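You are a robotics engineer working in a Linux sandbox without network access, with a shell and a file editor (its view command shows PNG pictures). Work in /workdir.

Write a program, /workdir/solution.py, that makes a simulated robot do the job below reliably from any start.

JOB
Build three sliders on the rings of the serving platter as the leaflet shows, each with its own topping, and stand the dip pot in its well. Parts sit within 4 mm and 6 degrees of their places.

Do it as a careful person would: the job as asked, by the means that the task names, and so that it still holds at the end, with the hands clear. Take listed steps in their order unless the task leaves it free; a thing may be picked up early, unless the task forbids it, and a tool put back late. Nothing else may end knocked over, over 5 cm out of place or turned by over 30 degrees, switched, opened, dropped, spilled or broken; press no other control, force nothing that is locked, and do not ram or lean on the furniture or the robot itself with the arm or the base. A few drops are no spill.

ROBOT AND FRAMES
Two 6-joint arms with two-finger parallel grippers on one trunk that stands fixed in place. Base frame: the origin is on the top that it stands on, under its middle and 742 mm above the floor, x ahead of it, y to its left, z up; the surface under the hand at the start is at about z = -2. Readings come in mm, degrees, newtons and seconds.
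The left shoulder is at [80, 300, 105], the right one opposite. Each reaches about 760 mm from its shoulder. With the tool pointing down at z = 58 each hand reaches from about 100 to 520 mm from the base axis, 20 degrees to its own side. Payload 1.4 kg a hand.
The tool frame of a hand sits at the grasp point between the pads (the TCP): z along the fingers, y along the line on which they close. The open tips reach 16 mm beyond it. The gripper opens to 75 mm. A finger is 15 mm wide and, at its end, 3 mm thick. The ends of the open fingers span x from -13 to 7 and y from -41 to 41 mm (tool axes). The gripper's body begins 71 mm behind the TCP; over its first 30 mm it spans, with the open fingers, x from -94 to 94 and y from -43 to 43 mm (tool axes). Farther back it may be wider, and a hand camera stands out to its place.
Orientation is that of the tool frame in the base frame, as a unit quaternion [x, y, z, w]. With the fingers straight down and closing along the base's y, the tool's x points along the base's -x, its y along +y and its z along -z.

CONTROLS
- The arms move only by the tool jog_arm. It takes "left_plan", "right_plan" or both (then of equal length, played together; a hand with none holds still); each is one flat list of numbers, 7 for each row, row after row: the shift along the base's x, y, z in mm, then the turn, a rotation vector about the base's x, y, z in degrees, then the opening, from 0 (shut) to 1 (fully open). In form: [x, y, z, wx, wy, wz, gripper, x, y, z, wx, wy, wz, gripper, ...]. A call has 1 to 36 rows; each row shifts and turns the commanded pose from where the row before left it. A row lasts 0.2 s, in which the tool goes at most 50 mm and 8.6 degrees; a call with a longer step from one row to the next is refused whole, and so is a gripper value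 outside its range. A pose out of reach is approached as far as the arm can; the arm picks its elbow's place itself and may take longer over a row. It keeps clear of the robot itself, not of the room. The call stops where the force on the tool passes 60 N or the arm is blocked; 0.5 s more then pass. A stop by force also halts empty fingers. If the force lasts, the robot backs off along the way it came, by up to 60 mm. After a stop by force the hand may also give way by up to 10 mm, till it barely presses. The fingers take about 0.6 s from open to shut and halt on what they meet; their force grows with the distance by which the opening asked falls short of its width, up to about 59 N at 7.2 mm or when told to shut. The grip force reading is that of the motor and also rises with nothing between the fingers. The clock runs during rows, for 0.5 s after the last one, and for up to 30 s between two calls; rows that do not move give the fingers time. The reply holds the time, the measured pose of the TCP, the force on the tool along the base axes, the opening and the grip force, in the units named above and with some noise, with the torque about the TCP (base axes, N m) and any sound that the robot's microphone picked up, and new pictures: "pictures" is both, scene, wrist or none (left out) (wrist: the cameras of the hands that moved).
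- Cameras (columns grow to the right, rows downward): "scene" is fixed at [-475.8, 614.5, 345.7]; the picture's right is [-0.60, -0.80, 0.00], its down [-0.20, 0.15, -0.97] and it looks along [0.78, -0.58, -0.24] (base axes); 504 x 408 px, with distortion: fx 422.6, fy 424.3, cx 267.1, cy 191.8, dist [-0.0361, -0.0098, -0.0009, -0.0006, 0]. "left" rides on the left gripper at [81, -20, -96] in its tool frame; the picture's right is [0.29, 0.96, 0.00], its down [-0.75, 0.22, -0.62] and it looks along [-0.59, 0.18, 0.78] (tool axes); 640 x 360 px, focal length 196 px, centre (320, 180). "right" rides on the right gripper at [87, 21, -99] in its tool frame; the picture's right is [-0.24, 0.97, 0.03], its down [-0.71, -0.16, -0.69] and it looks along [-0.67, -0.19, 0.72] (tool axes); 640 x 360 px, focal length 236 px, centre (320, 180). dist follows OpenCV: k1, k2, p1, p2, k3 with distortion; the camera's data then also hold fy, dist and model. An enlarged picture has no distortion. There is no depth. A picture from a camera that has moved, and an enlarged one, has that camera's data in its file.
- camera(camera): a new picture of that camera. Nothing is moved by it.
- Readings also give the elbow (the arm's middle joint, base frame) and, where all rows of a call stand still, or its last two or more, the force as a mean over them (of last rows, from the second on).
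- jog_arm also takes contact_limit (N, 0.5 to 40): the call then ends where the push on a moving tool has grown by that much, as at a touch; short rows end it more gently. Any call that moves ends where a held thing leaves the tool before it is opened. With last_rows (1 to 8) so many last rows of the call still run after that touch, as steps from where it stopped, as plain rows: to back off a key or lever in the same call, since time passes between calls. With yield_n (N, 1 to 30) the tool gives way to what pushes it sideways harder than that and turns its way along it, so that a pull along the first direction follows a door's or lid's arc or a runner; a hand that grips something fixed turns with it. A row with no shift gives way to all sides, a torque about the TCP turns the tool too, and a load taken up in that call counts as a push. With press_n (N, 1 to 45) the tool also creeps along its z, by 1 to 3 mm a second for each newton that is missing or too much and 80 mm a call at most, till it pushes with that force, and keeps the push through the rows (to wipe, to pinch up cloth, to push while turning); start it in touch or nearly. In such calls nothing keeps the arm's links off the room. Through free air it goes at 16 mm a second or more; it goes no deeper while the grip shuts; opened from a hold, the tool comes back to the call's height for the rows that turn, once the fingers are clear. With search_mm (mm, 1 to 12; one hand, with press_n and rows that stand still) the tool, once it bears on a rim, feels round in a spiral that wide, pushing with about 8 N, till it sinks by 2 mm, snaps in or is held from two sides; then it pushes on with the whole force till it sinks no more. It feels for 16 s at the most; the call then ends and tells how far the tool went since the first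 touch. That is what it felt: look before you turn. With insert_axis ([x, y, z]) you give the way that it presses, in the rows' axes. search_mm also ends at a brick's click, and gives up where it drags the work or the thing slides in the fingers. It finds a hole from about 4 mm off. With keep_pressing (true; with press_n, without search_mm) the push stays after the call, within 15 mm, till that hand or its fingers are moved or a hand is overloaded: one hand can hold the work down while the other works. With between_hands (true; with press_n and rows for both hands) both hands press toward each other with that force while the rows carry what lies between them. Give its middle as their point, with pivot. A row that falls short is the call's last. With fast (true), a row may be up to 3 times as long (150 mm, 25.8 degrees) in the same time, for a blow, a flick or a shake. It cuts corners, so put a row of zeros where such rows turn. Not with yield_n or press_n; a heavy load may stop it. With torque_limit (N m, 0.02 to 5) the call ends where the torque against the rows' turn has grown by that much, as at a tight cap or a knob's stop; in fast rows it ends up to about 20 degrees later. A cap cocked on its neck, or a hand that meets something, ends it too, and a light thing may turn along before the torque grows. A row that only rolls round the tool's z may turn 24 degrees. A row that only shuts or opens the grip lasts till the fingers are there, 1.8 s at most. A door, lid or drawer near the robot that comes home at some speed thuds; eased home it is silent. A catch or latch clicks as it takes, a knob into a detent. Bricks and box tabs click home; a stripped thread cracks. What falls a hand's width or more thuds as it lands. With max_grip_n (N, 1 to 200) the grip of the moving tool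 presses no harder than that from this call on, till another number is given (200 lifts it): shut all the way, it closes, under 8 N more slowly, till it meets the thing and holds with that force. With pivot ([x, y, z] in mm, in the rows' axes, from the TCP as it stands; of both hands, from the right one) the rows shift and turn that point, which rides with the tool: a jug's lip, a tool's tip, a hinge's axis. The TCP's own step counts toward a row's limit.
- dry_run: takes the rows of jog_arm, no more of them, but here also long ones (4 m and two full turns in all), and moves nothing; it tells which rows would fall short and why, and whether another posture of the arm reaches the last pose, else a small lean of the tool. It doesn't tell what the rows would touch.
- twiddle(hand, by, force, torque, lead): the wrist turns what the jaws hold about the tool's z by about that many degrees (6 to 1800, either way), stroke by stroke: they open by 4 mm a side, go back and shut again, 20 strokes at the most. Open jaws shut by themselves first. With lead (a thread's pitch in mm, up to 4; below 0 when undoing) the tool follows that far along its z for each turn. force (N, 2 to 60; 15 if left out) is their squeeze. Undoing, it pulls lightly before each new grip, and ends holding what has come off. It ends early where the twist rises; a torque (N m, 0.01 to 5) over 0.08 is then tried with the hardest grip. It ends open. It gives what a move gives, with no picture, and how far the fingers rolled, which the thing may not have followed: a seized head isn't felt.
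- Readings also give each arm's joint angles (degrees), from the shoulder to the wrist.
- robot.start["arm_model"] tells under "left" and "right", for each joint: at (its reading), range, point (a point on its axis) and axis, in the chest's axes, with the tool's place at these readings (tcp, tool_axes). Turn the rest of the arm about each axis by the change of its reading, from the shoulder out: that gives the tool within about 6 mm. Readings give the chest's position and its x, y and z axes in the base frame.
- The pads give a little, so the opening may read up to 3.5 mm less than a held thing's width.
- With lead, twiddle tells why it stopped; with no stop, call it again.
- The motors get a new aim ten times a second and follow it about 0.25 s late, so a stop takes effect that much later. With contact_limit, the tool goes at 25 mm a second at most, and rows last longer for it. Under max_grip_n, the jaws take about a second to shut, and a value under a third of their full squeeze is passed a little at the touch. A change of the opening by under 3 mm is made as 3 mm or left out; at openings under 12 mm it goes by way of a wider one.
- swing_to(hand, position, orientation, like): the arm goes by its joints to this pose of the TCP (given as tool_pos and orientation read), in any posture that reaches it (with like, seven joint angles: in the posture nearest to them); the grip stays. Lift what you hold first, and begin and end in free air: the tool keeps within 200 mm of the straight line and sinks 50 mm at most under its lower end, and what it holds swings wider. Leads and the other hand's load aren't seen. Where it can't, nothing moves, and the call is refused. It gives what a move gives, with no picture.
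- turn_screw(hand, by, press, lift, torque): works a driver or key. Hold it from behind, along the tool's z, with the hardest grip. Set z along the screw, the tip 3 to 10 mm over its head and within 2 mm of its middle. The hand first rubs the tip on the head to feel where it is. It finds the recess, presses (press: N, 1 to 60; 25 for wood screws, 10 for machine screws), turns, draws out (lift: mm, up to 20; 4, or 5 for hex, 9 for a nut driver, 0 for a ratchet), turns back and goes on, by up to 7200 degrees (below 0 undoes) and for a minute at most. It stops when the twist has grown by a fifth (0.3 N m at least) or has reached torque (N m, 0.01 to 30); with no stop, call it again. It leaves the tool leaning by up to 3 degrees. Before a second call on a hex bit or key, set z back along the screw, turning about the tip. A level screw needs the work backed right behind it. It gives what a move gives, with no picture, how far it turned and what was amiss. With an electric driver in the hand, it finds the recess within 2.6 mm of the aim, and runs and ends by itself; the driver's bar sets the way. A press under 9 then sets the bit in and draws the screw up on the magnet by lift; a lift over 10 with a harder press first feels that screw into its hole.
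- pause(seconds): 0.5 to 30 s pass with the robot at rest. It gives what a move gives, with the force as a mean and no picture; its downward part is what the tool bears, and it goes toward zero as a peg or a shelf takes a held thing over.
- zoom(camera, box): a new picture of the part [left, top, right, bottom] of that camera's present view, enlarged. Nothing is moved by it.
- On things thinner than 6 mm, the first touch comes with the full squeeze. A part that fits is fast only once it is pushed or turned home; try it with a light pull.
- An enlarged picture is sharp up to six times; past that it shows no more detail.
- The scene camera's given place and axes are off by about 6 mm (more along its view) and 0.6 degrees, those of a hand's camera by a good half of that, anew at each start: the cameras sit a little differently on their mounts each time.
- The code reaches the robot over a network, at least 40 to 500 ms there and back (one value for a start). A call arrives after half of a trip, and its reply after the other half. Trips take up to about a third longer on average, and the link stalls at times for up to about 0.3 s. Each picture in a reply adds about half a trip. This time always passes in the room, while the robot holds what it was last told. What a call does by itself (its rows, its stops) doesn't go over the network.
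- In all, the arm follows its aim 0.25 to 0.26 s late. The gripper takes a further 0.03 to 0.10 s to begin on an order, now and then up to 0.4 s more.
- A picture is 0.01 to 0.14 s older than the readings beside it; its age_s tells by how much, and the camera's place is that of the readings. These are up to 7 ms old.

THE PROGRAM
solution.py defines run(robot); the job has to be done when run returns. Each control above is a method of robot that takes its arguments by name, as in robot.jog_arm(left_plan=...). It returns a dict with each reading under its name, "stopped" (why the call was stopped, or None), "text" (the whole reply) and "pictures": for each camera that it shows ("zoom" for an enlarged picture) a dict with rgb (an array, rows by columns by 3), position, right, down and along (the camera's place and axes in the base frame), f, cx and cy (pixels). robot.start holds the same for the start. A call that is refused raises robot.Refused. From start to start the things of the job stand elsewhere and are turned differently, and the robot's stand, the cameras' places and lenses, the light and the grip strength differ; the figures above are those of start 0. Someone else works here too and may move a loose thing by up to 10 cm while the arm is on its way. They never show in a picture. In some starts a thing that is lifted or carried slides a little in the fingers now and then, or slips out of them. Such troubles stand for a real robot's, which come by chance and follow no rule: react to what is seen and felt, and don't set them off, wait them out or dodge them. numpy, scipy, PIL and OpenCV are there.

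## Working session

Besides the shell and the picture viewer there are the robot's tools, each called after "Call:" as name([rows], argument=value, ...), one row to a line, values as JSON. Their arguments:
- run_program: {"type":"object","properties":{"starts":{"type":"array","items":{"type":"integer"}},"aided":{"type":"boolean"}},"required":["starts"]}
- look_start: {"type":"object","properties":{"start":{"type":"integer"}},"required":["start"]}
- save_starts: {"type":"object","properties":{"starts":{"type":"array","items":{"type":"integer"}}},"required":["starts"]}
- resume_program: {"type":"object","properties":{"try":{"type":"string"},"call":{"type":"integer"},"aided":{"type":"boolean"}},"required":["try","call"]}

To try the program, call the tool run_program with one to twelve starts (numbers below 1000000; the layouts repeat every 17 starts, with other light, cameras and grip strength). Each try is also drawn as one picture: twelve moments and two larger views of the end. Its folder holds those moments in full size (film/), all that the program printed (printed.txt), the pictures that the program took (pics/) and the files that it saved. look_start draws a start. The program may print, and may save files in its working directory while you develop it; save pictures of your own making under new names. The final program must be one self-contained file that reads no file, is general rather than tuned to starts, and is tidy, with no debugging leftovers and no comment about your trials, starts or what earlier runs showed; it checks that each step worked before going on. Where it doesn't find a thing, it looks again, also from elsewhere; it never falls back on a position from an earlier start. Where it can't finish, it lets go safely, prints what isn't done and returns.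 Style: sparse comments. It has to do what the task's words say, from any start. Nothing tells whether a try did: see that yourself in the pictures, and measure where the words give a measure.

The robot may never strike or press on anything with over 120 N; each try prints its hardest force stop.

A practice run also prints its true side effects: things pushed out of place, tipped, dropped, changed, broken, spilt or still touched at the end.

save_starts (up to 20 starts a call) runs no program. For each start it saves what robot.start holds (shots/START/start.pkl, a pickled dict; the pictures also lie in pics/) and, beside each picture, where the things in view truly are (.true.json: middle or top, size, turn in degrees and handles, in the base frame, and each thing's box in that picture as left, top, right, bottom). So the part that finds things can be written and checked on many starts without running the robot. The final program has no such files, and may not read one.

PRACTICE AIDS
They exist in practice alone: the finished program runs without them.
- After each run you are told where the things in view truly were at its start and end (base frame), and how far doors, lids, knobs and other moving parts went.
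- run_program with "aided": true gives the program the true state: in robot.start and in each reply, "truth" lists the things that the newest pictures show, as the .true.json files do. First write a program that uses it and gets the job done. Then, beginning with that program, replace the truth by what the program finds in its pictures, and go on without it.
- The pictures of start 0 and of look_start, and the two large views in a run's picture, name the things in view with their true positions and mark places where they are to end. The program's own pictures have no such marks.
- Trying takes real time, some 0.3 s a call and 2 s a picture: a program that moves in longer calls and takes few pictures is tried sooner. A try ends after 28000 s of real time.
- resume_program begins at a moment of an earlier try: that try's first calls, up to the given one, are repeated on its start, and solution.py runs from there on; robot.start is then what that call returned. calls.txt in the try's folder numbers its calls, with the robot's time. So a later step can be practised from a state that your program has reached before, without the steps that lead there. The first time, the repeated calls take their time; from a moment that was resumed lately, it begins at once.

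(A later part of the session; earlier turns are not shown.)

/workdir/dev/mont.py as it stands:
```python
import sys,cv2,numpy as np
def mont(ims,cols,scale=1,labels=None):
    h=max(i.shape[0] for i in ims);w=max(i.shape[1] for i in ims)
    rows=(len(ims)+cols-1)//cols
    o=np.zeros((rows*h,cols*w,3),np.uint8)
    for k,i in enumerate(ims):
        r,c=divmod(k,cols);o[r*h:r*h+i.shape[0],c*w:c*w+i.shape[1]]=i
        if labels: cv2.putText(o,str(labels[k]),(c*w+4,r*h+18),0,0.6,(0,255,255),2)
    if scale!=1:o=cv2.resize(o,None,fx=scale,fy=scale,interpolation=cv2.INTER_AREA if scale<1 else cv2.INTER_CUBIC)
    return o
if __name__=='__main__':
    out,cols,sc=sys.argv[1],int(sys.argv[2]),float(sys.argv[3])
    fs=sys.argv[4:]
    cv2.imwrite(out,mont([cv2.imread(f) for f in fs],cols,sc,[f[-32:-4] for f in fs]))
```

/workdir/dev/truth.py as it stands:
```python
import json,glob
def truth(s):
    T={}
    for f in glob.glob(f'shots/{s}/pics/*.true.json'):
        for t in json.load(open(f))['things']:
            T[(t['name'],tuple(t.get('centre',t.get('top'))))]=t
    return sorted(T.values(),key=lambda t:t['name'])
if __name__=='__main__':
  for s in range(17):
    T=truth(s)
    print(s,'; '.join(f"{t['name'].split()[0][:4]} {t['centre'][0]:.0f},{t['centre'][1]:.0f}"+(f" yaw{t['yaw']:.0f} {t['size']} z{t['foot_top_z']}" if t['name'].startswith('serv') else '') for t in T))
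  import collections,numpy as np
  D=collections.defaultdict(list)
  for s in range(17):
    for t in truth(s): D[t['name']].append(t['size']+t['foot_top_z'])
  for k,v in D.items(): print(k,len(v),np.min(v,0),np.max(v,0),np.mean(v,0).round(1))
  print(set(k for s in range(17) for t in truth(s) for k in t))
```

View /workdir/dev/m1.png

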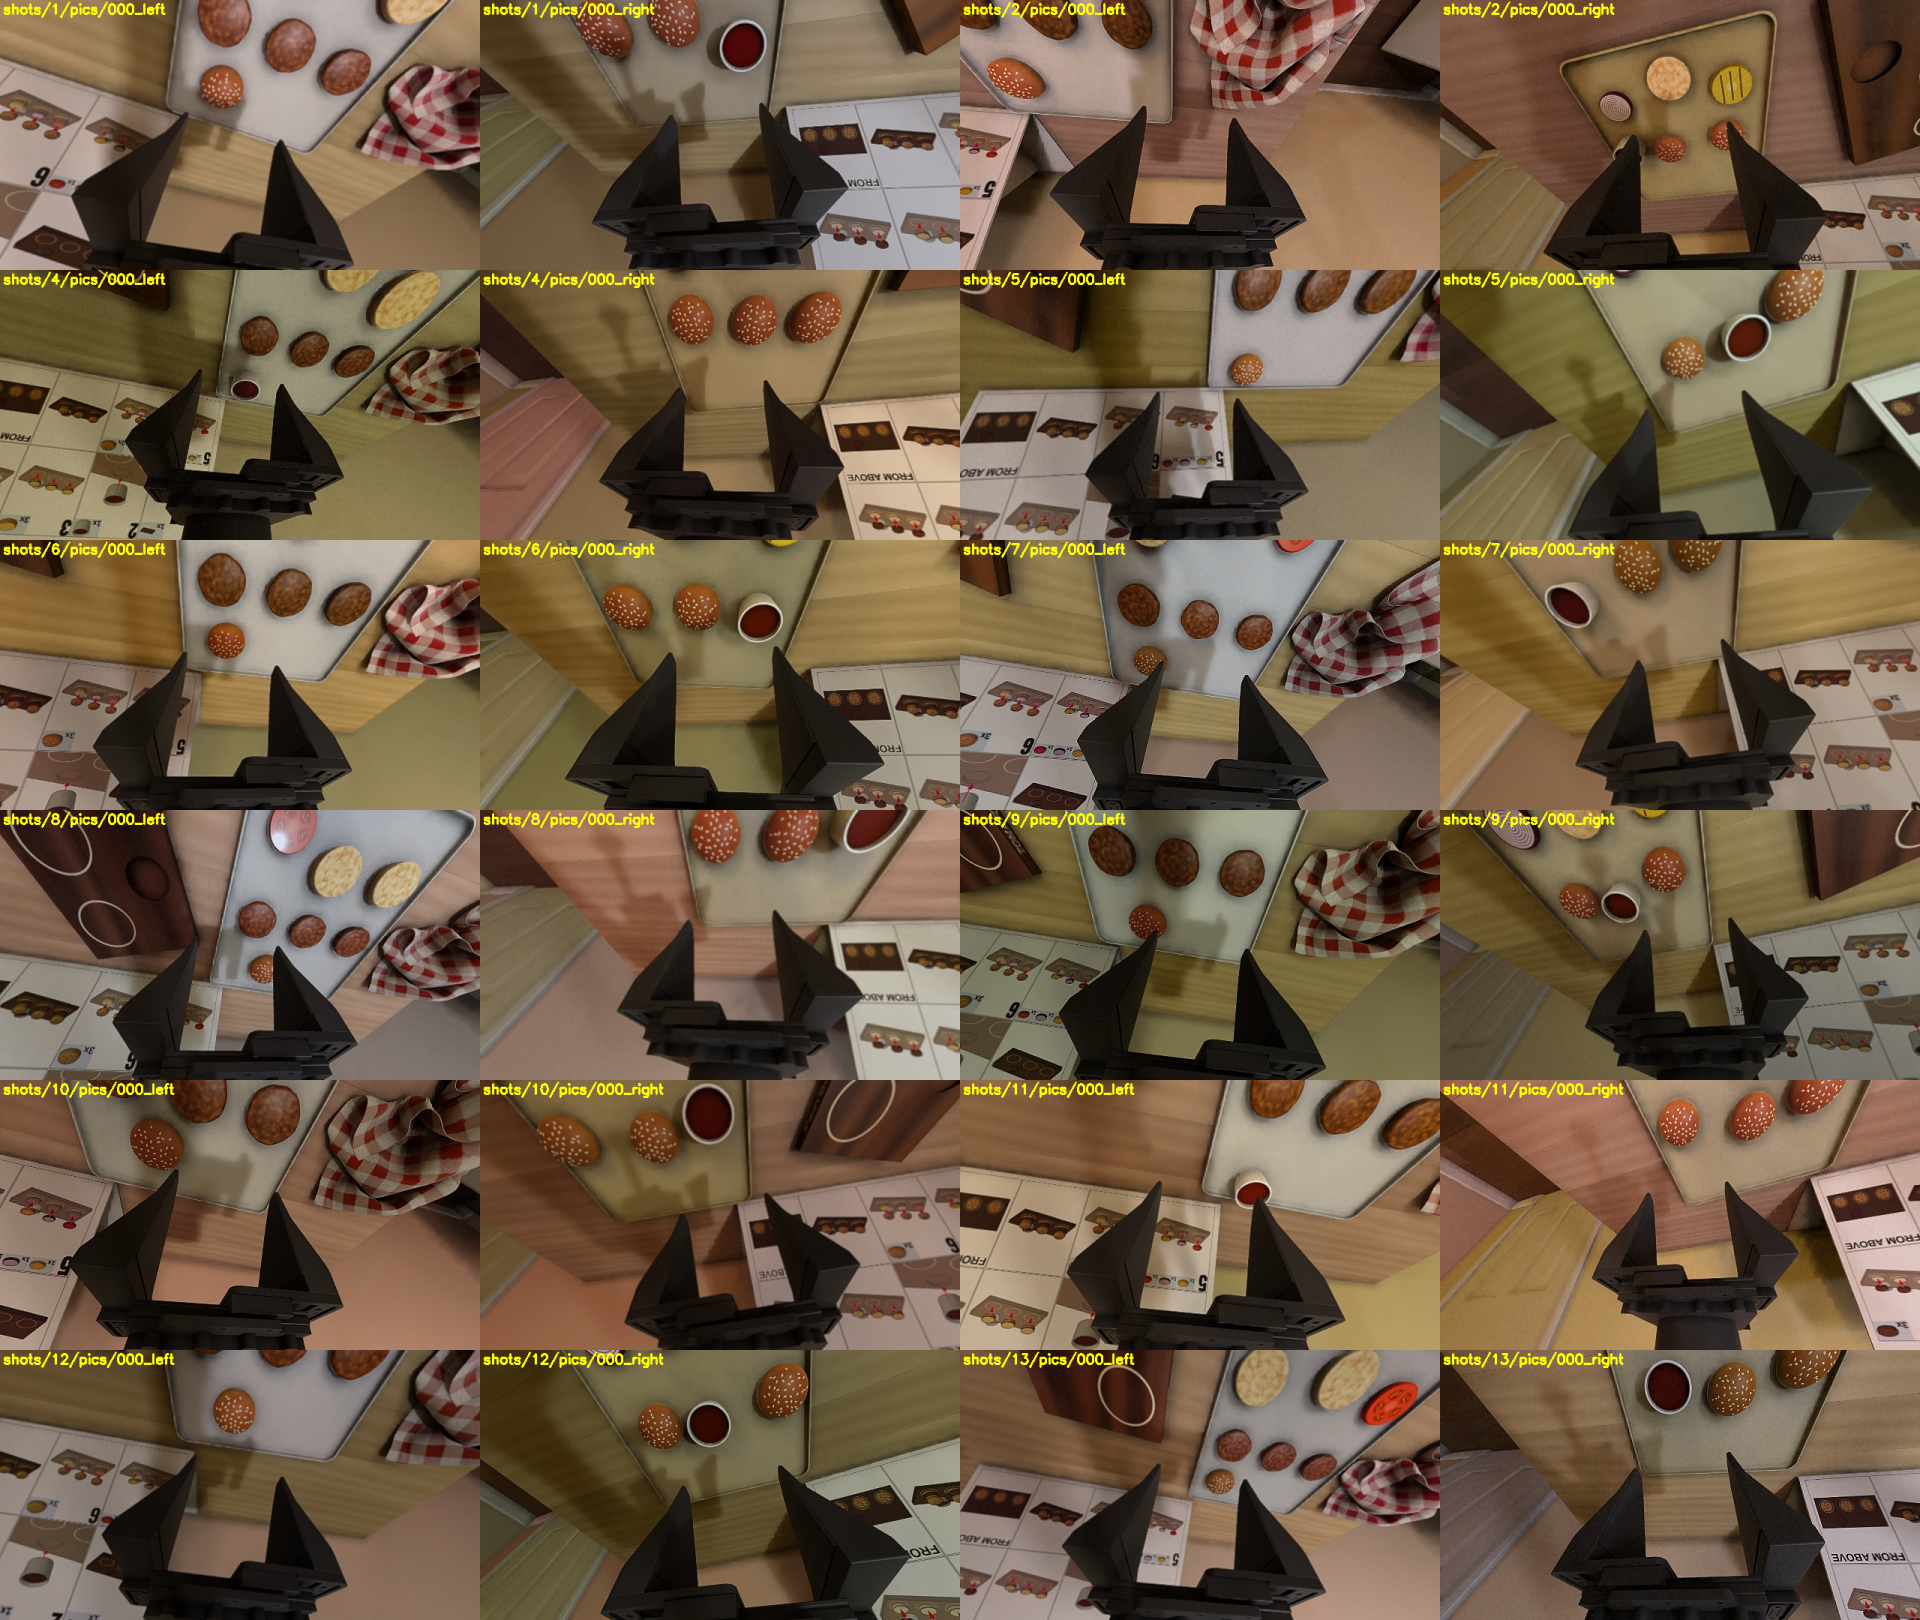

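```bash
cd /workdir && cat > dev/kin.py <<'E'
import numpy as np,pickle
from scipy.spatial.transform import Rotation as Rot
def rot(v):
    v=np.asarray(v,float);a=np.sqrt(v@v)
    if a<1e-12: return np.eye(3)
    x,y,z=v/a;K=np.array([[0,-z,y],[z,0,-x],[-y,x,0]])
    return np.eye(3)+np.sin(a)*K+(1-np.cos(a))*K@K
J=[0,1,3,4,5,6]
class Kin:
    def __init__(s,st,h):
        m=st['arm_model'][h];c=np.array(st['chest position'])
        s.at=np.radians(m['at'])[J];s.rng=np.radians(m['range'])[J]
        s.pt=np.array(m['point'])[J]+c;s.ax=np.array(m['axis'])[J];s.ax/=np.linalg.norm(s.ax,axis=1)[:,None]
        s.tcp=np.array(m['tcp'])+c;s.R0=Rot.from_matrix(np.array(m['tool_axes']).T).as_matrix()
    def fk(s,q,full=False):
        R=np.eye(3);t=np.zeros(3);P=[];A=[]
        for i in range(6):
            P.append(R@s.pt[i]+t);A.append(R@s.ax[i])
            r=rot(s.ax[i]*(q[i]-s.at[i]));t=R@(s.pt[i]-r@s.pt[i])+t;R=R@r
        p=R@s.tcp+t
        if full: return p,R@s.R0,np.array(P),np.array(A)
        return p,R@s.R0
    def ik(s,p,R,q=None):
        if q is None:
            q=s.at.copy();d=p-s.pt[0];q[0]=np.arctan2(d[1],d[0])*s.ax[0][2];q[1:4]=np.radians([25,73,82]);q[4]=np.pi/2;q[5]=0
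        for it in range(60):
            pp,RR,P,A=s.fk(q,True)
            e=np.r_[p-pp,200*Rot.from_matrix(R@RR.T).as_rotvec()]
            if np.abs(e).max()<0.02:break
            Jm=np.vstack([np.cross(A,pp-P).T,200*A.T])
            d=np.linalg.solve(Jm.T@Jm+25*np.eye(6),Jm.T@e);q=q+d*min(1,0.4/np.abs(d).max())
        return q,np.abs(e).max()
DOWN=np.diag([-1.,1,-1])
if __name__=='__main__':
    np.set_printoptions(precision=1,suppress=True,linewidth=200)
    st=pickle.load(open('shots/0/start.pkl','rb'));k=Kin(st,'left')
    print(k.fk(k.at),Rot.from_quat(st['left_orientation']).as_matrix().round(4).tolist(),k.R0.round(4).tolist())
    for tilt in(-30,-20,-10,0,10,20,30,40):
        print('tilt',tilt)
        for z in(15,50,80,110,150,200,250):
            ok=[]
            for r in range(40,720,10):
                q,e=k.ik(np.array([60.+r,300,z]),rot([0,-np.radians(tilt),0])@DOWN)
                if e<.1 and (q>k.rng[:,0]).all() and (q<k.rng[:,1]).all(): ok.append(r)
            print('  z',z,(min(ok),max(ok),len(ok)) if ok else None,end='')
        print()
E
python3 dev/kin.py; python3 - <<'E'
import sys; sys.path.insert(0,'/workdir/dev')
import os; os.chdir('/workdir')
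from truth import truth
import numpy as np
for s in range(17):
    T=truth(s);P=[t for t in T if t['name'].startswith('serv')][0]
    k=P['size'][0]/300;a=np.radians(P['yaw']);u=np.array([np.cos(a),np.sin(a)]);v=np.array([-u[1],u[0]])
    c=np.array(P['centre'][:2])
    pts=[c+k*(x*u+y*v) for x,y in((-95,-32),(0,-32),(95,-32),(48,45))]
    L=np.array([60,300]);R=np.array([60,-300])
    parts=[np.array(t['centre'][:2]) for t in T if t['name'].split()[-1] in('bun','patty','slice','pot')]
    d=[min(np.linalg.norm(p-L),np.linalg.norm(p-R)) for p in parts]
    gaps=sorted(np.linalg.norm(p-q) for i,p in enumerate(parts) for q in parts[:i])
    print(s,'L',[int(np.linalg.norm(p-L)) for p in pts],'R',[int(np.linalg.norm(p-R)) for p in pts],'parts',int(min(d)),int(max(d)),np.round(gaps[:3]),round(k,3))
E
```

```text
(array([399.3, 296.6, 131.6]), array([[-1., -0.,  0.],
       [-0.,  1., -0.],
       [-0., -0., -1.]])) [[-1.0, -0.006, 0.008], [-0.006, 0.9999, -0.01], [-0.008, -0.01, -0.9999]] [[-1.0, -0.0071, 0.0063], [-0.0072, 0.9999, -0.0089], [-0.0062, -0.009, -0.9999]]
tilt -30
  z 15 (40, 290, 26)  z 50 (40, 260, 23)  z 80 (40, 210, 18)  z 110 None  z 150 None  z 200 None  z 250 None
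tilt -20
  z 15 (40, 350, 32)  z 50 (40, 320, 29)  z 80 (40, 280, 25)  z 110 (70, 220, 16)  z 150 None  z 200 None  z 250 None
tilt -10
  z 15 (40, 410, 38)  z 50 (40, 390, 36)  z 80 (40, 360, 33)  z 110 (60, 320, 27)  z 150 None  z 200 None  z 250 None
tilt 0
  z 15 (40, 460, 43)  z 50 (40, 450, 42)  z 80 (40, 430, 40)  z 110 (50, 400, 36)  z 150 (110, 340, 24)  z 200 None  z 250 None
tilt 10
  z 15 (40, 510, 48)  z 50 (40, 490, 46)  z 80 (40, 480, 45)  z 110 (40, 460, 43)  z 150 (80, 420, 35)  z 200 (160, 340, 19)  z 250 None
tilt 20
  z 15 (40, 550, 52)  z 50 (40, 540, 51)  z 80 (40, 530, 50)  z 110 (40, 510, 48)  z 150 (70, 490, 43)  z 200 (110, 440, 34)  z 250 (210, 350, 15)
tilt 30
  z 15 (60, 590, 54)  z 50 (40, 580, 55)  z 80 (40, 570, 54)  z 110 (40, 560, 53)  z 150 (50, 530, 49)  z 200 (80, 500, 43)  z 250 (130, 450, 33)
tilt 40
  z 15 (110, 640, 54)  z 50 (90, 630, 55)  z 80 (60, 620, 57)  z 110 (40, 600, 57)  z 150 (40, 580, 55)  z 200 (60, 550, 50)  z 250 (90, 510, 43)
0 L [251, 319, 396, 327] R [395, 405, 433, 485] parts 158 363 [65. 76. 78.] 0.93
1 L [258, 349, 442, 383] R [374, 338, 328, 407] parts 182 359 [76. 78. 78.] 1.017
2 L [525, 515, 523, 591] R [353, 261, 170, 218] parts 239 460 [68. 71. 79.] 0.97
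3 L [683, 595, 510, 517] R [325, 330, 363, 271] parts 252 467 [70. 74. 76.] 1.027
4 L [434, 371, 323, 282] R [369, 444, 524, 451] parts 223 420 [73. 74. 74.] 0.983
5 L [199, 277, 360, 298] R [433, 423, 431, 498] parts 136 359 [64. 75. 76.] 0.953
6 L [288, 339, 406, 322] R [334, 357, 402, 446] parts 196 388 [74. 75. 78.] 0.993
7 L [282, 346, 421, 346] R [338, 337, 360, 418] parts 196 420 [72. 74. 75.] 0.96
8 L [297, 346, 412, 326] R [415, 486, 564, 573] parts 178 438 [71. 79. 83.] 1.01
9 L [452, 424, 416, 494] R [434, 345, 261, 276] parts 183 407 [71. 76. 77.] 0.997
10 L [368, 437, 517, 432] R [278, 306, 361, 402] parts 176 382 [73. 75. 78.] 1.067
11 L [273, 213, 177, 258] R [522, 474, 438, 389] parts 180 393 [67. 70. 77.] 0.933
12 L [324, 259, 216, 303] R [470, 425, 398, 336] parts 138 335 [64. 67. 69.] 0.993
13 L [328, 236, 146, 224] R [585, 555, 539, 470] parts 184 445 [71. 74. 80.] 0.99
14 L [445, 376, 323, 417] R [522, 445, 377, 354] parts 219 420 [72. 77. 78.] 1.043
15 L [328, 250, 189, 280] R [586, 524, 473, 432] parts 194 401 [69. 74. 81.] 1.01
16 L [324, 368, 429, 341] R [353, 416, 489, 505] parts 161 341 [69. 78. 78.] 1.01
```

```bash
cd /workdir && cat > solution.py <<'E'
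import time, numpy as np
from scipy.spatial.transform import Rotation as Rot
np.set_printoptions(precision=1,suppress=True,linewidth=200)
def proj(c,p):
    d=np.array(p)-c['position'];z=d@c['along']
    return np.array([c['cx']+c['f']*(d@c['right'])/z,c['cy']+c['f']*(d@c['down'])/z]),c['f']/z
def run(robot):
    st=robot.start;sc=st['pictures']['scene']
    def zoomat(p,h):
        u,k=proj(sc,p)
        robot.zoom(camera='scene',box=[int(max(0,u[0]-h*k*1.23)),int(max(0,u[1]-h*k)),int(min(504,u[0]+h*k*1.23)),int(min(408,u[1]+h*k))])
    cmd=np.array(st['right_tool_pos'])
    def mv(d,n=1,w=(0,0,0),g=1,hold=0,**kw):
        r=robot.jog_arm(right_plan=[*(np.array(d)/n),*(np.array(w)/n),g]*n+[0,0,0,0,0,0,g]*hold,**kw)
        cmd[:]+=d
        print(d,n,hold,'t',r['time'],'pos',r['right_tool_pos'],'err',r['right_tool_pos']-cmd,'rot',(Rot.from_quat(r['right_orientation'])*Rot.from_quat([0,1,0,0]).inv()).as_rotvec(degrees=True),'F',r['right_ft_force'],r['right_grip_width'],r['right_joint angles'],r['stopped'])
        return r
    mv([-100,50,0],4)
    zoomat(cmd+[0,0,120],170)
    zoomat(cmd+[0,0,50],100)
    for i in range(4):
        mv([0,0,0],4,w=(0,0,25))
        zoomat(cmd+[0,0,50],100)
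    mv([0,0,0],12,w=(0,0,-100))
    for i in range(3):
        mv([0,0,0],4,w=(0,0,-30))
        zoomat(cmd+[0,0,50],100)
    mv([0,0,0],12,w=(0,0,90))
    mv([0,100,-40],5)
    for i in range(3): mv([0,0,0],1)
    for ax in range(3):
        for sg in (1,-1):
            for i in range(6):
                d=[0,0,0];d[ax]=sg;mv(d)
    for ax in range(3):
        for sg in (1,-1,-1,1):
            d=[0,0,0];d[ax]=sg*20;mv(d,2)
    mv([0,0,0],5)
    print(robot.pause(seconds=3)['text'])
E
```

```text
(no output)
```

Call:
run_program(starts=[22])

```text
start 22: the program ran to its end; ended at 78 s after 73 calls; force stops 0; side effects: none; picture: runs/005_start22/film.png
truly, at the start (base frame, mm): serving platter middle [248.0, 113.0, 8.0], turned -25.0 degrees; bottom bun middle [187.0, 523.0, 11.0], turned -151.0 degrees; fried patty middle [280.0, 526.0, 10.0], turned -83.0 degrees; tomato slice middle [246.0, -246.0, 8.0], turned -152.0 degrees; sesame top bun middle [409.0, 385.0, 17.0], turned -170.0 degrees; bottom bun middle [173.0, 448.0, 11.0], turned 99.0 degrees; fried patty middle [290.0, 442.0, 10.0], turned -33.0 degrees; onion slice middle [271.0, -330.0, 8.0], turned -34.0 degrees; sesame top bun middle [356.0, -166.0, 17.0], turned -49.0 degrees; bottom bun middle [190.0, 341.0, 11.0], turned -130.0 degrees; fried patty middle [300.0, 359.0, 10.0], turned 17.0 degrees; pineapple slice middle [254.0, -163.0, 9.0], turned 16.0 degrees; sesame top bun middle [396.0, -298.0, 17.0], turned -108.0 degrees; dip pot middle [384.0, -224.0, 20.0], turned -136.0 degrees; cream tray middle [352.0, -237.0, 5.0], turned -84.0 degrees; slider platter leaflet middle [572.0, 159.0, 132.0], turned -83.0 degrees
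truly, at the end (base frame, mm): serving platter middle [248.0, 113.0, 8.0], turned -25.0 degrees; bottom bun middle [187.0, 523.0, 11.0], turned -151.0 degrees; fried patty middle [280.0, 526.0, 10.0], turned -83.0 degrees; tomato slice middle [246.0, -246.0, 8.0], turned -152.0 degrees; sesame top bun middle [409.0, 385.0, 17.0], turned -170.0 degrees; bottom bun middle [173.0, 448.0, 11.0], turned 99.0 degrees; fried patty middle [290.0, 442.0, 10.0], turned -33.0 degrees; onion slice middle [271.0, -330.0, 8.0], turned -34.0 degrees; sesame top bun middle [356.0, -166.0, 17.0], turned -49.0 degrees; bottom bun middle [190.0, 341.0, 11.0], turned -130.0 degrees; fried patty middle [300.0, 359.0, 10.0], turned 17.0 degrees; pineapple slice middle [254.0, -163.0, 9.0], turned 16.0 degrees; sesame top bun middle [396.0, -298.0, 17.0], turned -108.0 degrees; dip pot middle [384.0, -224.0, 20.0], turned -136.0 degrees; cream tray middle [352.0, -237.0, 5.0], turned -84.0 degrees; slider platter leaflet middle [572.0, 159.0, 132.0], turned -83.0 degrees
0.9] rot [0.3 0.2 0. ] F [2.7, 1.5, -0.1] 74.9 [29.8, 7.4, 0.0, 104.8, 67.8, 89.5, 29.8] None
[20, 0, 0] 2 0 t 63.2 pos [300.6, -145.7, 90.7] err [1.4 0.9 0. ] rot [ 0.9 -0.7 -1. ] F [-2.9, -0.6, -0.9] 74.9 [28.1, 10.7, 0.0, 100.7, 67.7, 89.6, 29.1] None
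[0, 20, 0] 2 0 t 64.3 pos [300.6, -126.8, 90.9] err [ 1.4 -0.2  0.2] rot [ 1.  -0.7  0.1] F [-2.5, -2.2, -0.4] 74.9 [31.1, 12.8, 0.0, 98.0, 68.1, 89.5, 30.9] None
[0, -20, 0] 2 0 t 65.5 pos [298.5, -145.3, 89.7] err [-0.7  1.3 -1. ] rot [ 0.5  0.  -1.1] F [1.4, 1.5, 0.2] 74.9 [28.4, 11.0, 0.0, 100.5, 68.2, 89.5, 29.4] None
[0, -20, 0] 2 0 t 66.7 pos [297.0, -166.7, 89.9] err [-2.2 -0.1 -0.8] rot [ 0.5  0.1 -1.1] F [1.6, 2.2, 1.0] 74.9 [25.0, 8.9, 0.0, 103.1, 68.0, 89.6, 26.2] None
[0, 20, 0] 2 0 t 67.8 pos [299.7, -147.4, 91.2] err [ 0.5 -0.8  0.5] rot [ 0.8 -0.5  0.1] F [-1.8, -1.8, -0.8] 74.9 [28.1, 10.6, 0.0, 100.6, 68.0, 89.6, 27.9] None
[0, 0, 20] 2 0 t 68.9 pos [301.4, -146.9, 107.9] err [ 2.2 -0.3 -2.8] rot [ 0.8 -0.6 -0.2] F [0.3, 0.5, -0.5] 74.9 [28.0, 10.5, 0.0, 96.9, 71.7, 89.6, 28.2] None
[0, 0, -20] 2 0 t 70.0 pos [296.6, -148.2, 91.9] err [-2.6 -1.6  1.2] rot [ 0.3  0.1 -0.1] F [0.2, 0.4, 2.0] 74.9 [28.1, 10.6, 0.0, 100.6, 68.8, 89.6, 28.3] None
[0, 0, -20] 2 0 t 71.1 pos [297.6, -148.3, 73.3] err [-1.6 -1.7  2.6] rot [ 0.6  0.  -0.3] F [0.5, -0.3, 1.2] 74.9 [28.0, 11.3, 0.0, 104.1, 64.4, 89.6, 28.3] None
[0, 0, 20] 2 0 t 72.2 pos [300.4, -146.7, 88.2] err [ 1.2 -0.1 -2.5] rot [ 0.8 -0.6 -0.2] F [0.4, 0.6, -0.7] 74.9 [28.1, 10.8, 0.0, 101.0, 67.3, 89.6, 28.3] None
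[0, 0, 0] 5 0 t 73.9 pos [298.9, -147.4, 88.6] err [-0.3 -0.8 -2.1] rot [ 0.6 -0.2 -0.2] F [0.2, 0.2, -1.5] 74.9 [28.1, 10.8, 0.0, 101.0, 67.7, 89.6, 28.3] None
time: 77.6
left_tool_pos: [399.1, 296.7, 130.8]
left_orientation: [-0.003, 1.0, -0.003, 0.003]
left_ft_force: [-0.4, -0.7, 0.5]
left_mean force: [0.07, -0.09, -0.03]
left_wrist_torque: [0.01, 0.01, -0.01]
left_grip_width: 74.9
left_gripper_force: 0.1
left_joint angles: [0.3, 24.8, 0.0, 72.9, 81.9, 89.6, 0.6]
left_elbow: [191.0, 298.8, 345.0]
right_tool_pos: [298.9, -147.4, 88.6]
right_orientation: [0.002, 1.0, 0.005, 0.002]
right_ft_force: [0.7, 0.5, -1.0]
right_mean force: [0.32, -0.1, -1.41]
right_wrist_torque: [0.02, -0.04, 0.03]
right_grip_width: 74.9
right_gripper_force: 0.1
right_joint angles: [28.1, 10.8, 0.0, 101.0, 67.7, 89.6, 28.3]
right_elbow: [120.9, -267.0, 363.9]
chest position: [-0.1, 0.1, 105.1]
chest axes: [[1.0, 0.0, 0.0], [0.0, 1.0, 0.0], [0.0, 0.0, 1.0]]
```

```bash
cd /workdir; d=$(ls -d runs/*|tail -1); cat $d/printed.txt; python3 dev/mont.py dev/m1.png 3 1.2 $d/pics/*zoom.png
```

```text
[-100, 50, 0] 4 0 t 1.5 pos [296.8, -246.9, 132.4] err [-2.4 -0.3  1.7] rot [0.6 0.5 0.5] F [2.6, -0.1, 0.7] 74.9 [10.4, 3.2, 0.0, 99.7, 77.4, 89.3, 9.9] None
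[0, 0, 0] 4 0 t 3.6 pos [298.1, -245.8, 131.7] err [-1.1  0.8  1. ] rot [ 0.8 -0.1 23. ] F [-1.6, -1.2, -2.0] 74.9 [13.9, 3.2, 0.0, 99.8, 76.9, 89.2, -9.1] None
[0, 0, 0] 4 0 t 5.5 pos [299.1, -245.5, 131.3] err [-0.1  1.1  0.6] rot [ 0.8 -0.1 47.9] F [1.1, -0.7, 1.3] 74.9 [17.5, 2.2, 0.0, 100.9, 76.9, 89.2, -30.5] None
[0, 0, 0] 4 0 t 7.3 pos [298.3, -246.4, 131.1] err [-0.9  0.2  0.4] rot [ 0.9 -0.1 73. ] F [1.5, -0.5, 1.7] 74.9 [20.4, -0.6, 0.0, 103.7, 77.0, 89.2, -52.6] None
[0, 0, 0] 4 0 t 9.1 pos [300.0, -246.0, 130.0] err [ 0.8  0.6 -0.7] rot [ 0.9 -0.  97.9] F [2.6, -0.5, 1.3] 74.9 [22.2, -3.7, 0.0, 106.9, 77.2, 89.2, -75.7] None
[0, 0, 0] 12 0 t 12.5 pos [298.3, -247.5, 131.4] err [-0.9 -0.9  0.7] rot [0.7 0.  1.5] F [-1.5, 0.9, -0.6] 74.9 [10.3, 3.1, 0.0, 99.9, 76.8, 89.3, 8.9] None
[0, 0, 0] 4 0 t 14.0 pos [297.3, -246.2, 130.2] err [-1.9  0.4 -0.5] rot [  0.6  -0.1 -28.8] F [2.3, 0.9, 0.9] 74.9 [6.4, 1.0, 0.0, 102.5, 76.3, 89.5, 35.2] None
[0, 0, 0] 4 0 t 15.8 pos [299.6, -245.3, 131.3] err [0.4 1.3 0.6] rot [  0.5  -0.2 -58.6] F [3.0, 0.2, 0.9] 74.9 [3.6, -2.4, 0.0, 105.6, 76.4, 89.8, 62.2] None
[0, 0, 0] 4 0 t 17.6 pos [299.8, -244.3, 131.1] err [0.6 2.3 0.4] rot [  0.5  -0.6 -88.7] F [2.0, 0.2, 0.6] 74.9 [2.8, -7.4, 0.0, 110.1, 76.6, 90.1, 91.5] None
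[0, 0, 0] 12 0 t 21.0 pos [299.0, -247.9, 130.3] err [-0.2 -1.3 -0.4] rot [ 0.3 -0.5 -2.1] F [-2.3, -0.8, -1.0] 74.9 [10.0, 2.9, 0.0, 100.4, 76.3, 89.8, 12.1] None
[0, 100, -40] 5 0 t 22.8 pos [297.6, -149.1, 91.6] err [-1.6 -2.5  0.9] rot [0.5 0.1 0.5] F [-3.2, -1.4, -0.9] 74.9 [28.0, 10.6, 0.0, 100.6, 68.6, 89.6, 27.5] None
[0, 0, 0] 1 0 t 23.7 pos [298.2, -148.3, 91.3] err [-1.  -1.7  0.6] rot [ 0.6 -0.1 -0.1] F [-2.4, -1.0, -0.1] 74.9 [28.0, 10.7, 0.0, 100.5, 68.4, 89.6, 28.1] None
[0, 0, 0] 1 0 t 24.6 pos [298.2, -148.3, 91.3] err [-1.  -1.7  0.6] rot [ 0.6 -0.1 -0.1] F [-2.9, -1.6, -1.2] 74.9 [28.0, 10.7, 0.0, 100.5, 68.4, 89.6, 28.1] None
[0, 0, 0] 1 0 t 25.6 pos [298.2, -148.3, 91.3] err [-1.  -1.7  0.6] rot [ 0.6 -0.1 -0.1] F [-2.9, -1.5, -1.4] 74.9 [28.0, 10.7, 0.0, 100.5, 68.4, 89.6, 28.1] None
[1, 0, 0] 1 0 t 26.5 pos [298.2, -148.3, 91.3] err [-2.  -1.7  0.6] rot [ 0.6 -0.1 -0.1] F [-3.1, -1.0, -0.8] 74.9 [28.0, 10.7, 0.0, 100.5, 68.4, 89.6, 28.1] None
[1, 0, 0] 1 0 t 27.4 pos [300.0, -147.6, 91.9] err [-1.2 -1.   1.2] rot [ 0.6 -0.2 -0.1] F [-2.2, -0.8, -0.6] 74.9 [28.0, 10.9, 0.0, 100.1, 68.5, 89.6, 28.1] None
[1, 0, 0] 1 0 t 28.3 pos [301.2, -147.7, 92.3] err [-1.  -1.1  1.6] rot [ 0.7 -0.3 -0.2] F [-2.4, -1.6, -1.0] 74.9 [27.9, 11.1, 0.0, 99.9, 68.5, 89.6, 28.1] None
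[1, 0, 0] 1 0 t 29.2 pos [302.0, -147.6, 91.3] err [-1.2 -1.   0.6] rot [ 0.6 -0.2 -0.3] F [-2.0, -0.9, -1.7] 74.9 [27.8, 11.3, 0.0, 99.7, 68.5, 89.6, 28.1] None
[1, 0, 0] 1 0 t 30.1 pos [303.1, -147.2, 91.3] err [-1.1 -0.6  0.6] rot [ 0.6 -0.3 -0.3] F [-2.2, -1.5, -0.2] 74.9 [27.8, 11.5, 0.0, 99.5, 68.5, 89.6, 28.1] None
[1, 0, 0] 1 0 t 31.0 pos [304.2, -146.6, 91.7] err [-1.  0.  1.] rot [ 0.7 -0.3 -0.3] F [-1.7, -1.2, -1.3] 74.9 [27.8, 11.7, 0.0, 99.2, 68.5, 89.6, 28.1] None
[-1, 0, 0] 1 0 t 32.0 pos [303.7, -146.7, 91.3] err [-0.5 -0.1  0.6] rot [ 0.6 -0.3 -0.3] F [1.1, 0.7, 0.3] 74.9 [27.8, 11.6, 0.0, 99.4, 68.4, 89.6, 28.1] None
[-1, 0, 0] 1 0 t 32.9 pos [303.5, -146.9, 91.3] err [ 0.3 -0.3  0.6] rot [ 0.6 -0.3 -0.3] F [2.2, 0.3, 1.0] 74.9 [27.8, 11.6, 0.0, 99.4, 68.5, 89.6, 28.1] None
[-1, 0, 0] 1 0 t 33.8 pos [302.2, -147.3, 90.4] err [ 0.  -0.7 -0.3] rot [ 0.5 -0.1 -0.3] F [3.0, 1.8, 0.4] 74.9 [27.8, 11.6, 0.0, 99.7, 68.5, 89.6, 28.1] None
[-1, 0, 0] 1 0 t 34.7 pos [300.9, -147.6, 90.8] err [-0.3 -1.   0.1] rot [ 0.5  0.  -0.2] F [3.1, 0.9, 0.9] 74.9 [27.9, 11.3, 0.0, 100.0, 68.5, 89.6, 28.1] None
[-1, 0, 0] 1 0 t 35.6 pos [299.7, -147.4, 90.1] err [-0.5 -0.8 -0.6] rot [ 0.5  0.1 -0.1] F [2.4, 1.9, -0.4] 74.9 [28.0, 11.2, 0.0, 100.2, 68.4, 89.6, 28.1] None
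[-1, 0, 0] 1 0 t 36.5 pos [299.2, -147.2, 90.4] err [ 0.  -0.6 -0.3] rot [ 0.5  0.  -0.1] F [1.4, 0.8, 1.0] 74.9 [28.1, 11.1, 0.0, 100.3, 68.4, 89.6, 28.2] None
[0, 1, 0] 1 0 t 37.4 pos [298.9, -147.2, 89.7] err [-0.3 -1.6 -1. ] rot [ 0.5  0.1 -0.1] F [-0.7, -0.6, -1.3] 74.9 [28.2, 11.1, 0.0, 100.4, 68.4, 89.6, 28.3] None
[0, 1, 0] 1 0 t 38.4 pos [298.8, -146.8, 89.8] err [-0.4 -2.2 -0.9] rot [ 0.5  0.1 -0.1] F [-0.7, -0.2, -0.4] 74.9 [28.2, 11.1, 0.0, 100.4, 68.4, 89.6, 28.3] None
[0, 1, 0] 1 0 t 39.4 pos [298.7, -145.3, 90.4] err [-0.5 -1.7 -0.3] rot [ 0.5  0.  -0.1] F [-1.0, -0.6, -1.3] 74.9 [28.5, 11.1, 0.0, 100.2, 68.4, 89.5, 28.5] None
[0, 1, 0] 1 0 t 40.2 pos [298.6, -143.9, 90.8] err [-0.6 -1.3  0.1] rot [ 0.6 -0.1 -0.1] F [-2.3, -1.3, -0.4] 74.9 [28.7, 11.2, 0.0, 100.1, 68.3, 89.5, 28.7] None
[0, 1, 0] 1 0 t 41.2 pos [298.7, -143.3, 91.0] err [-0.5 -1.7  0.3] rot [ 0.6 -0.2 -0.1] F [-2.7, -1.2, -1.7] 74.9 [28.8, 11.2, 0.0, 100.0, 68.3, 89.5, 28.8] None
[0, 1, 0] 1 0 t 42.1 pos [298.9, -142.6, 91.1] err [-0.3 -2.   0.4] rot [ 0.7 -0.2 -0.1] F [-2.0, -1.5, -0.5] 74.9 [28.8, 11.2, 0.0, 99.9, 68.4, 89.5, 28.9] None
[0, -1, 0] 1 0 t 43.1 pos [298.7, -142.6, 91.0] err [-0.5 -1.   0.3] rot [ 0.7 -0.2 -0.1] F [1.1, -0.4, 1.6] 74.9 [28.9, 11.2, 0.0, 100.0, 68.3, 89.5, 28.9] None
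[0, -1, 0] 1 0 t 44.0 pos [299.0, -143.5, 91.1] err [-0.2 -0.9  0.4] rot [ 0.6 -0.2 -0.2] F [0.8, -0.4, 0.5] 74.9 [28.7, 11.2, 0.0, 100.0, 68.3, 89.5, 28.9] None
[0, -1, 0] 1 0 t 44.9 pos [299.2, -144.0, 91.2] err [ 0.  -0.4  0.5] rot [ 0.6 -0.2 -0.3] F [-0.6, -0.5, -0.6] 74.9 [28.6, 11.2, 0.0, 100.0, 68.4, 89.5, 28.9] None
[0, -1, 0] 1 0 t 45.8 pos [299.4, -144.9, 90.7] err [ 0.2 -0.3  0. ] rot [ 0.6 -0.1 -0.5] F [1.1, 1.6, 0.7] 74.9 [28.4, 11.1, 0.0, 100.1, 68.3, 89.5, 28.9] None
[0, -1, 0] 1 0 t 46.7 pos [298.6, -145.7, 90.4] err [-0.6 -0.1 -0.3] rot [ 0.5  0.  -0.5] F [1.5, 2.0, 1.0] 74.9 [28.3, 11.1, 0.0, 100.4, 68.3, 89.6, 28.9] None
[0, -1, 0] 1 0 t 47.6 pos [298.7, -146.4, 90.7] err [-0.5  0.2  0. ] rot [ 0.5 -0.1 -0.7] F [3.0, 3.2, 0.1] 74.9 [28.2, 11.0, 0.0, 100.4, 68.4, 89.6, 28.9] None
[0, 0, 1] 1 0 t 48.6 pos [298.8, -146.4, 90.7] err [-0.4  0.2 -1. ] rot [ 0.5 -0.1 -0.7] F [-0.2, 1.1, -0.5] 74.9 [28.2, 11.0, 0.0, 100.3, 68.4, 89.6, 28.9] None
[0, 0, 1] 1 0 t 49.6 pos [298.9, -146.1, 91.3] err [-0.3  0.5 -1.4] rot [ 0.6 -0.1 -0.6] F [0.9, 0.6, -1.4] 74.9 [28.2, 10.9, 0.0, 100.2, 68.4, 89.6, 28.9] None
[0, 0, 1] 1 0 t 50.5 pos [298.9, -145.9, 91.6] err [-0.3  0.7 -2.1] rot [ 0.6 -0.2 -0.6] F [0.0, -0.2, -1.3] 74.9 [28.3, 10.9, 0.0, 100.2, 68.5, 89.6, 28.9] None
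[0, 0, 1] 1 0 t 51.4 pos [299.6, -145.7, 92.7] err [ 0.4  0.9 -2. ] rot [ 0.7 -0.3 -0.6] F [-0.6, -0.8, -2.0] 74.9 [28.2, 10.9, 0.0, 100.0, 68.5, 89.6, 28.9] None
[0, 0, 1] 1 0 t 52.3 pos [300.2, -145.8, 94.1] err [ 1.   0.8 -1.6] rot [ 0.7 -0.5 -0.7] F [0.3, 0.3, -1.7] 74.9 [28.2, 10.8, 0.0, 99.7, 68.8, 89.6, 28.8] None
[0, 0, 1] 1 0 t 53.2 pos [299.8, -146.0, 94.6] err [ 0.6  0.6 -2.1] rot [ 0.7 -0.5 -0.7] F [0.6, 1.3, -1.1] 74.9 [28.2, 10.7, 0.0, 99.7, 68.9, 89.6, 28.8] None
[0, 0, -1] 1 0 t 54.1 pos [299.7, -146.2, 94.6] err [ 0.5  0.4 -1.1] rot [ 0.7 -0.3 -0.7] F [0.1, 0.2, -0.9] 74.9 [28.2, 10.7, 0.0, 99.7, 68.9, 89.6, 28.8] None
[0, 0, -1] 1 0 t 55.1 pos [299.8, -146.3, 94.6] err [ 0.6  0.3 -0.1] rot [ 0.7 -0.3 -0.7] F [-0.9, 1.0, -0.5] 74.9 [28.1, 10.7, 0.0, 99.7, 68.9, 89.6, 28.8] None
[0, 0, -1] 1 0 t 56.0 pos [299.9, -146.0, 94.2] err [0.7 0.6 0.5] rot [ 0.7 -0.5 -0.7] F [0.8, 0.3, 0.5] 74.9 [28.2, 10.8, 0.0, 99.7, 68.8, 89.6, 28.9] None
[0, 0, -1] 1 0 t 56.9 pos [299.9, -146.1, 94.1] err [0.7 0.5 1.4] rot [ 0.7 -0.3 -0.7] F [0.4, 0.4, 0.7] 74.9 [28.2, 10.8, 0.0, 99.7, 68.8, 89.6, 28.9] None
[0, 0, -1] 1 0 t 57.9 pos [299.2, -146.2, 93.1] err [0.  0.4 1.4] rot [ 0.6 -0.2 -0.7] F [0.2, -0.2, 1.4] 74.9 [28.2, 10.8, 0.0, 100.0, 68.7, 89.6, 28.9] None
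[0, 0, -1] 1 0 t 58.8 pos [298.4, -146.6, 91.7] err [-0.8  0.   1. ] rot [ 0.6 -0.1 -0.7] F [0.8, 0.2, 1.0] 74.9 [28.2, 10.8, 0.0, 100.4, 68.4, 89.6, 28.9] None
[20, 0, 0] 2 0 t 59.9 pos [318.9, -145.4, 90.5] err [-0.3  1.2 -0.2] rot [ 0.9 -0.7 -1. ] F [-3.0, -1.2, -0.8] 74.9 [26.7, 14.2, 0.0, 96.2, 68.5, 89.6, 27.7] None
[-20, 0, 0] 2 0 t 61.0 pos [298.3, -147.9, 89.9] err [-0.9 -1.3 -0.8] rot [ 0.3  0.2 -0.1] F [3.4, 0.0, 1.1] 74.9 [28.1, 11.1, 0.0, 100.5, 68.4, 89.6, 28.1] None
[-20, 0, 0] 2 0 t 62.1 pos [278.5, -147.8, 89.8] err [-0.7 -1.2 -0.9] rot [0.3 0.2 0. ] F [2.7, 1.5, -0.1] 74.9 [29.8, 7.4, 0.0, 104.8, 67.8, 89.5, 29.8] None
[20, 0, 0] 2 0 t 63.2 pos [300.6, -145.7, 90.7] err [1.4 0.9 0. ] rot [ 0.9 -0.7 -1. ] F [-2.9, -0.6, -0.9] 74.9 [28.1, 10.7, 0.0, 100.7, 67.7, 89.6, 29.1] None
[0, 20, 0] 2 0 t 64.3 pos [300.6, -126.8, 90.9] err [ 1.4 -0.2  0.2] rot [ 1.  -0.7  0.1] F [-2.5, -2.2, -0.4] 74.9 [31.1, 12.8, 0.0, 98.0, 68.1, 89.5, 30.9] None
[0, -20, 0] 2 0 t 65.5 pos [298.5, -145.3, 89.7] err [-0.7  1.3 -1. ] rot [ 0.5  0.  -1.1] F [1.4, 1.5, 0.2] 74.9 [28.4, 11.0, 0.0, 100.5, 68.2, 89.5, 29.4] None
[0, -20, 0] 2 0 t 66.7 pos [297.0, -166.7, 89.9] err [-2.2 -0.1 -0.8] rot [ 0.5  0.1 -1.1] F [1.6, 2.2, 1.0] 74.9 [25.0, 8.9, 0.0, 103.1, 68.0, 89.6, 26.2] None
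[0, 20, 0] 2 0 t 67.8 pos [299.7, -147.4, 91.2] err [ 0.5 -0.8  0.5] rot [ 0.8 -0.5  0.1] F [-1.8, -1.8, -0.8] 74.9 [28.1, 10.6, 0.0, 100.6, 68.0, 89.6, 27.9] None
[0, 0, 20] 2 0 t 68.9 pos [301.4, -146.9, 107.9] err [ 2.2 -0.3 -2.8] rot [ 0.8 -0.6 -0.2] F [0.3, 0.5, -0.5] 74.9 [28.0, 10.5, 0.0, 96.9, 71.7, 89.6, 28.2] None
[0, 0, -20] 2 0 t 70.0 pos [296.6, -148.2, 91.9] err [-2.6 -1.6  1.2] rot [ 0.3  0.1 -0.1] F [0.2, 0.4, 2.0] 74.9 [28.1, 10.6, 0.0, 100.6, 68.8, 89.6, 28.3] None
[0, 0, -20] 2 0 t 71.1 pos [297.6, -148.3, 73.3] err [-1.6 -1.7  2.6] rot [ 0.6  0.  -0.3] F [0.5, -0.3, 1.2] 74.9 [28.0, 11.3, 0.0, 104.1, 64.4, 89.6, 28.3] None
[0, 0, 20] 2 0 t 72.2 pos [300.4, -146.7, 88.2] err [ 1.2 -0.1 -2.5] rot [ 0.8 -0.6 -0.2] F [0.4, 0.6, -0.7] 74.9 [28.1, 10.8, 0.0, 101.0, 67.3, 89.6, 28.3] None
[0, 0, 0] 5 0 t 73.9 pos [298.9, -147.4, 88.6] err [-0.3 -0.8 -2.1] rot [ 0.6 -0.2 -0.2] F [0.2, 0.2, -1.5] 74.9 [28.1, 10.8, 0.0, 101.0, 67.7, 89.6, 28.3] None
time: 77.6
left_tool_pos: [399.1, 296.7, 130.8]
left_orientation: [-0.003, 1.0, -0.003, 0.003]
left_ft_force: [-0.4, -0.7, 0.5]
left_mean force: [0.07, -0.09, -0.03]
left_wrist_torque: [0.01, 0.01, -0.01]
left_grip_width: 74.9
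left_gripper_force: 0.1
left_joint angles: [0.3, 24.8, 0.0, 72.9, 81.9, 89.6, 0.6]
left_elbow: [191.0, 298.8, 345.0]
right_tool_pos: [298.9, -147.4, 88.6]
right_orientation: [0.002, 1.0, 0.005, 0.002]
right_ft_force: [0.7, 0.5, -1.0]
right_mean force: [0.32, -0.1, -1.41]
right_wrist_torque: [0.02, -0.04, 0.03]
right_grip_width: 74.9
right_gripper_force: 0.1
right_joint angles: [28.1, 10.8, 0.0, 101.0, 67.7, 89.6, 28.3]
right_elbow: [120.9, -267.0, 363.9]
chest position: [-0.1, 0.1, 105.1]
chest axes: [[1.0, 0.0, 0.0], [0.0, 1.0, 0.0], [0.0, 0.0, 1.0]]
```

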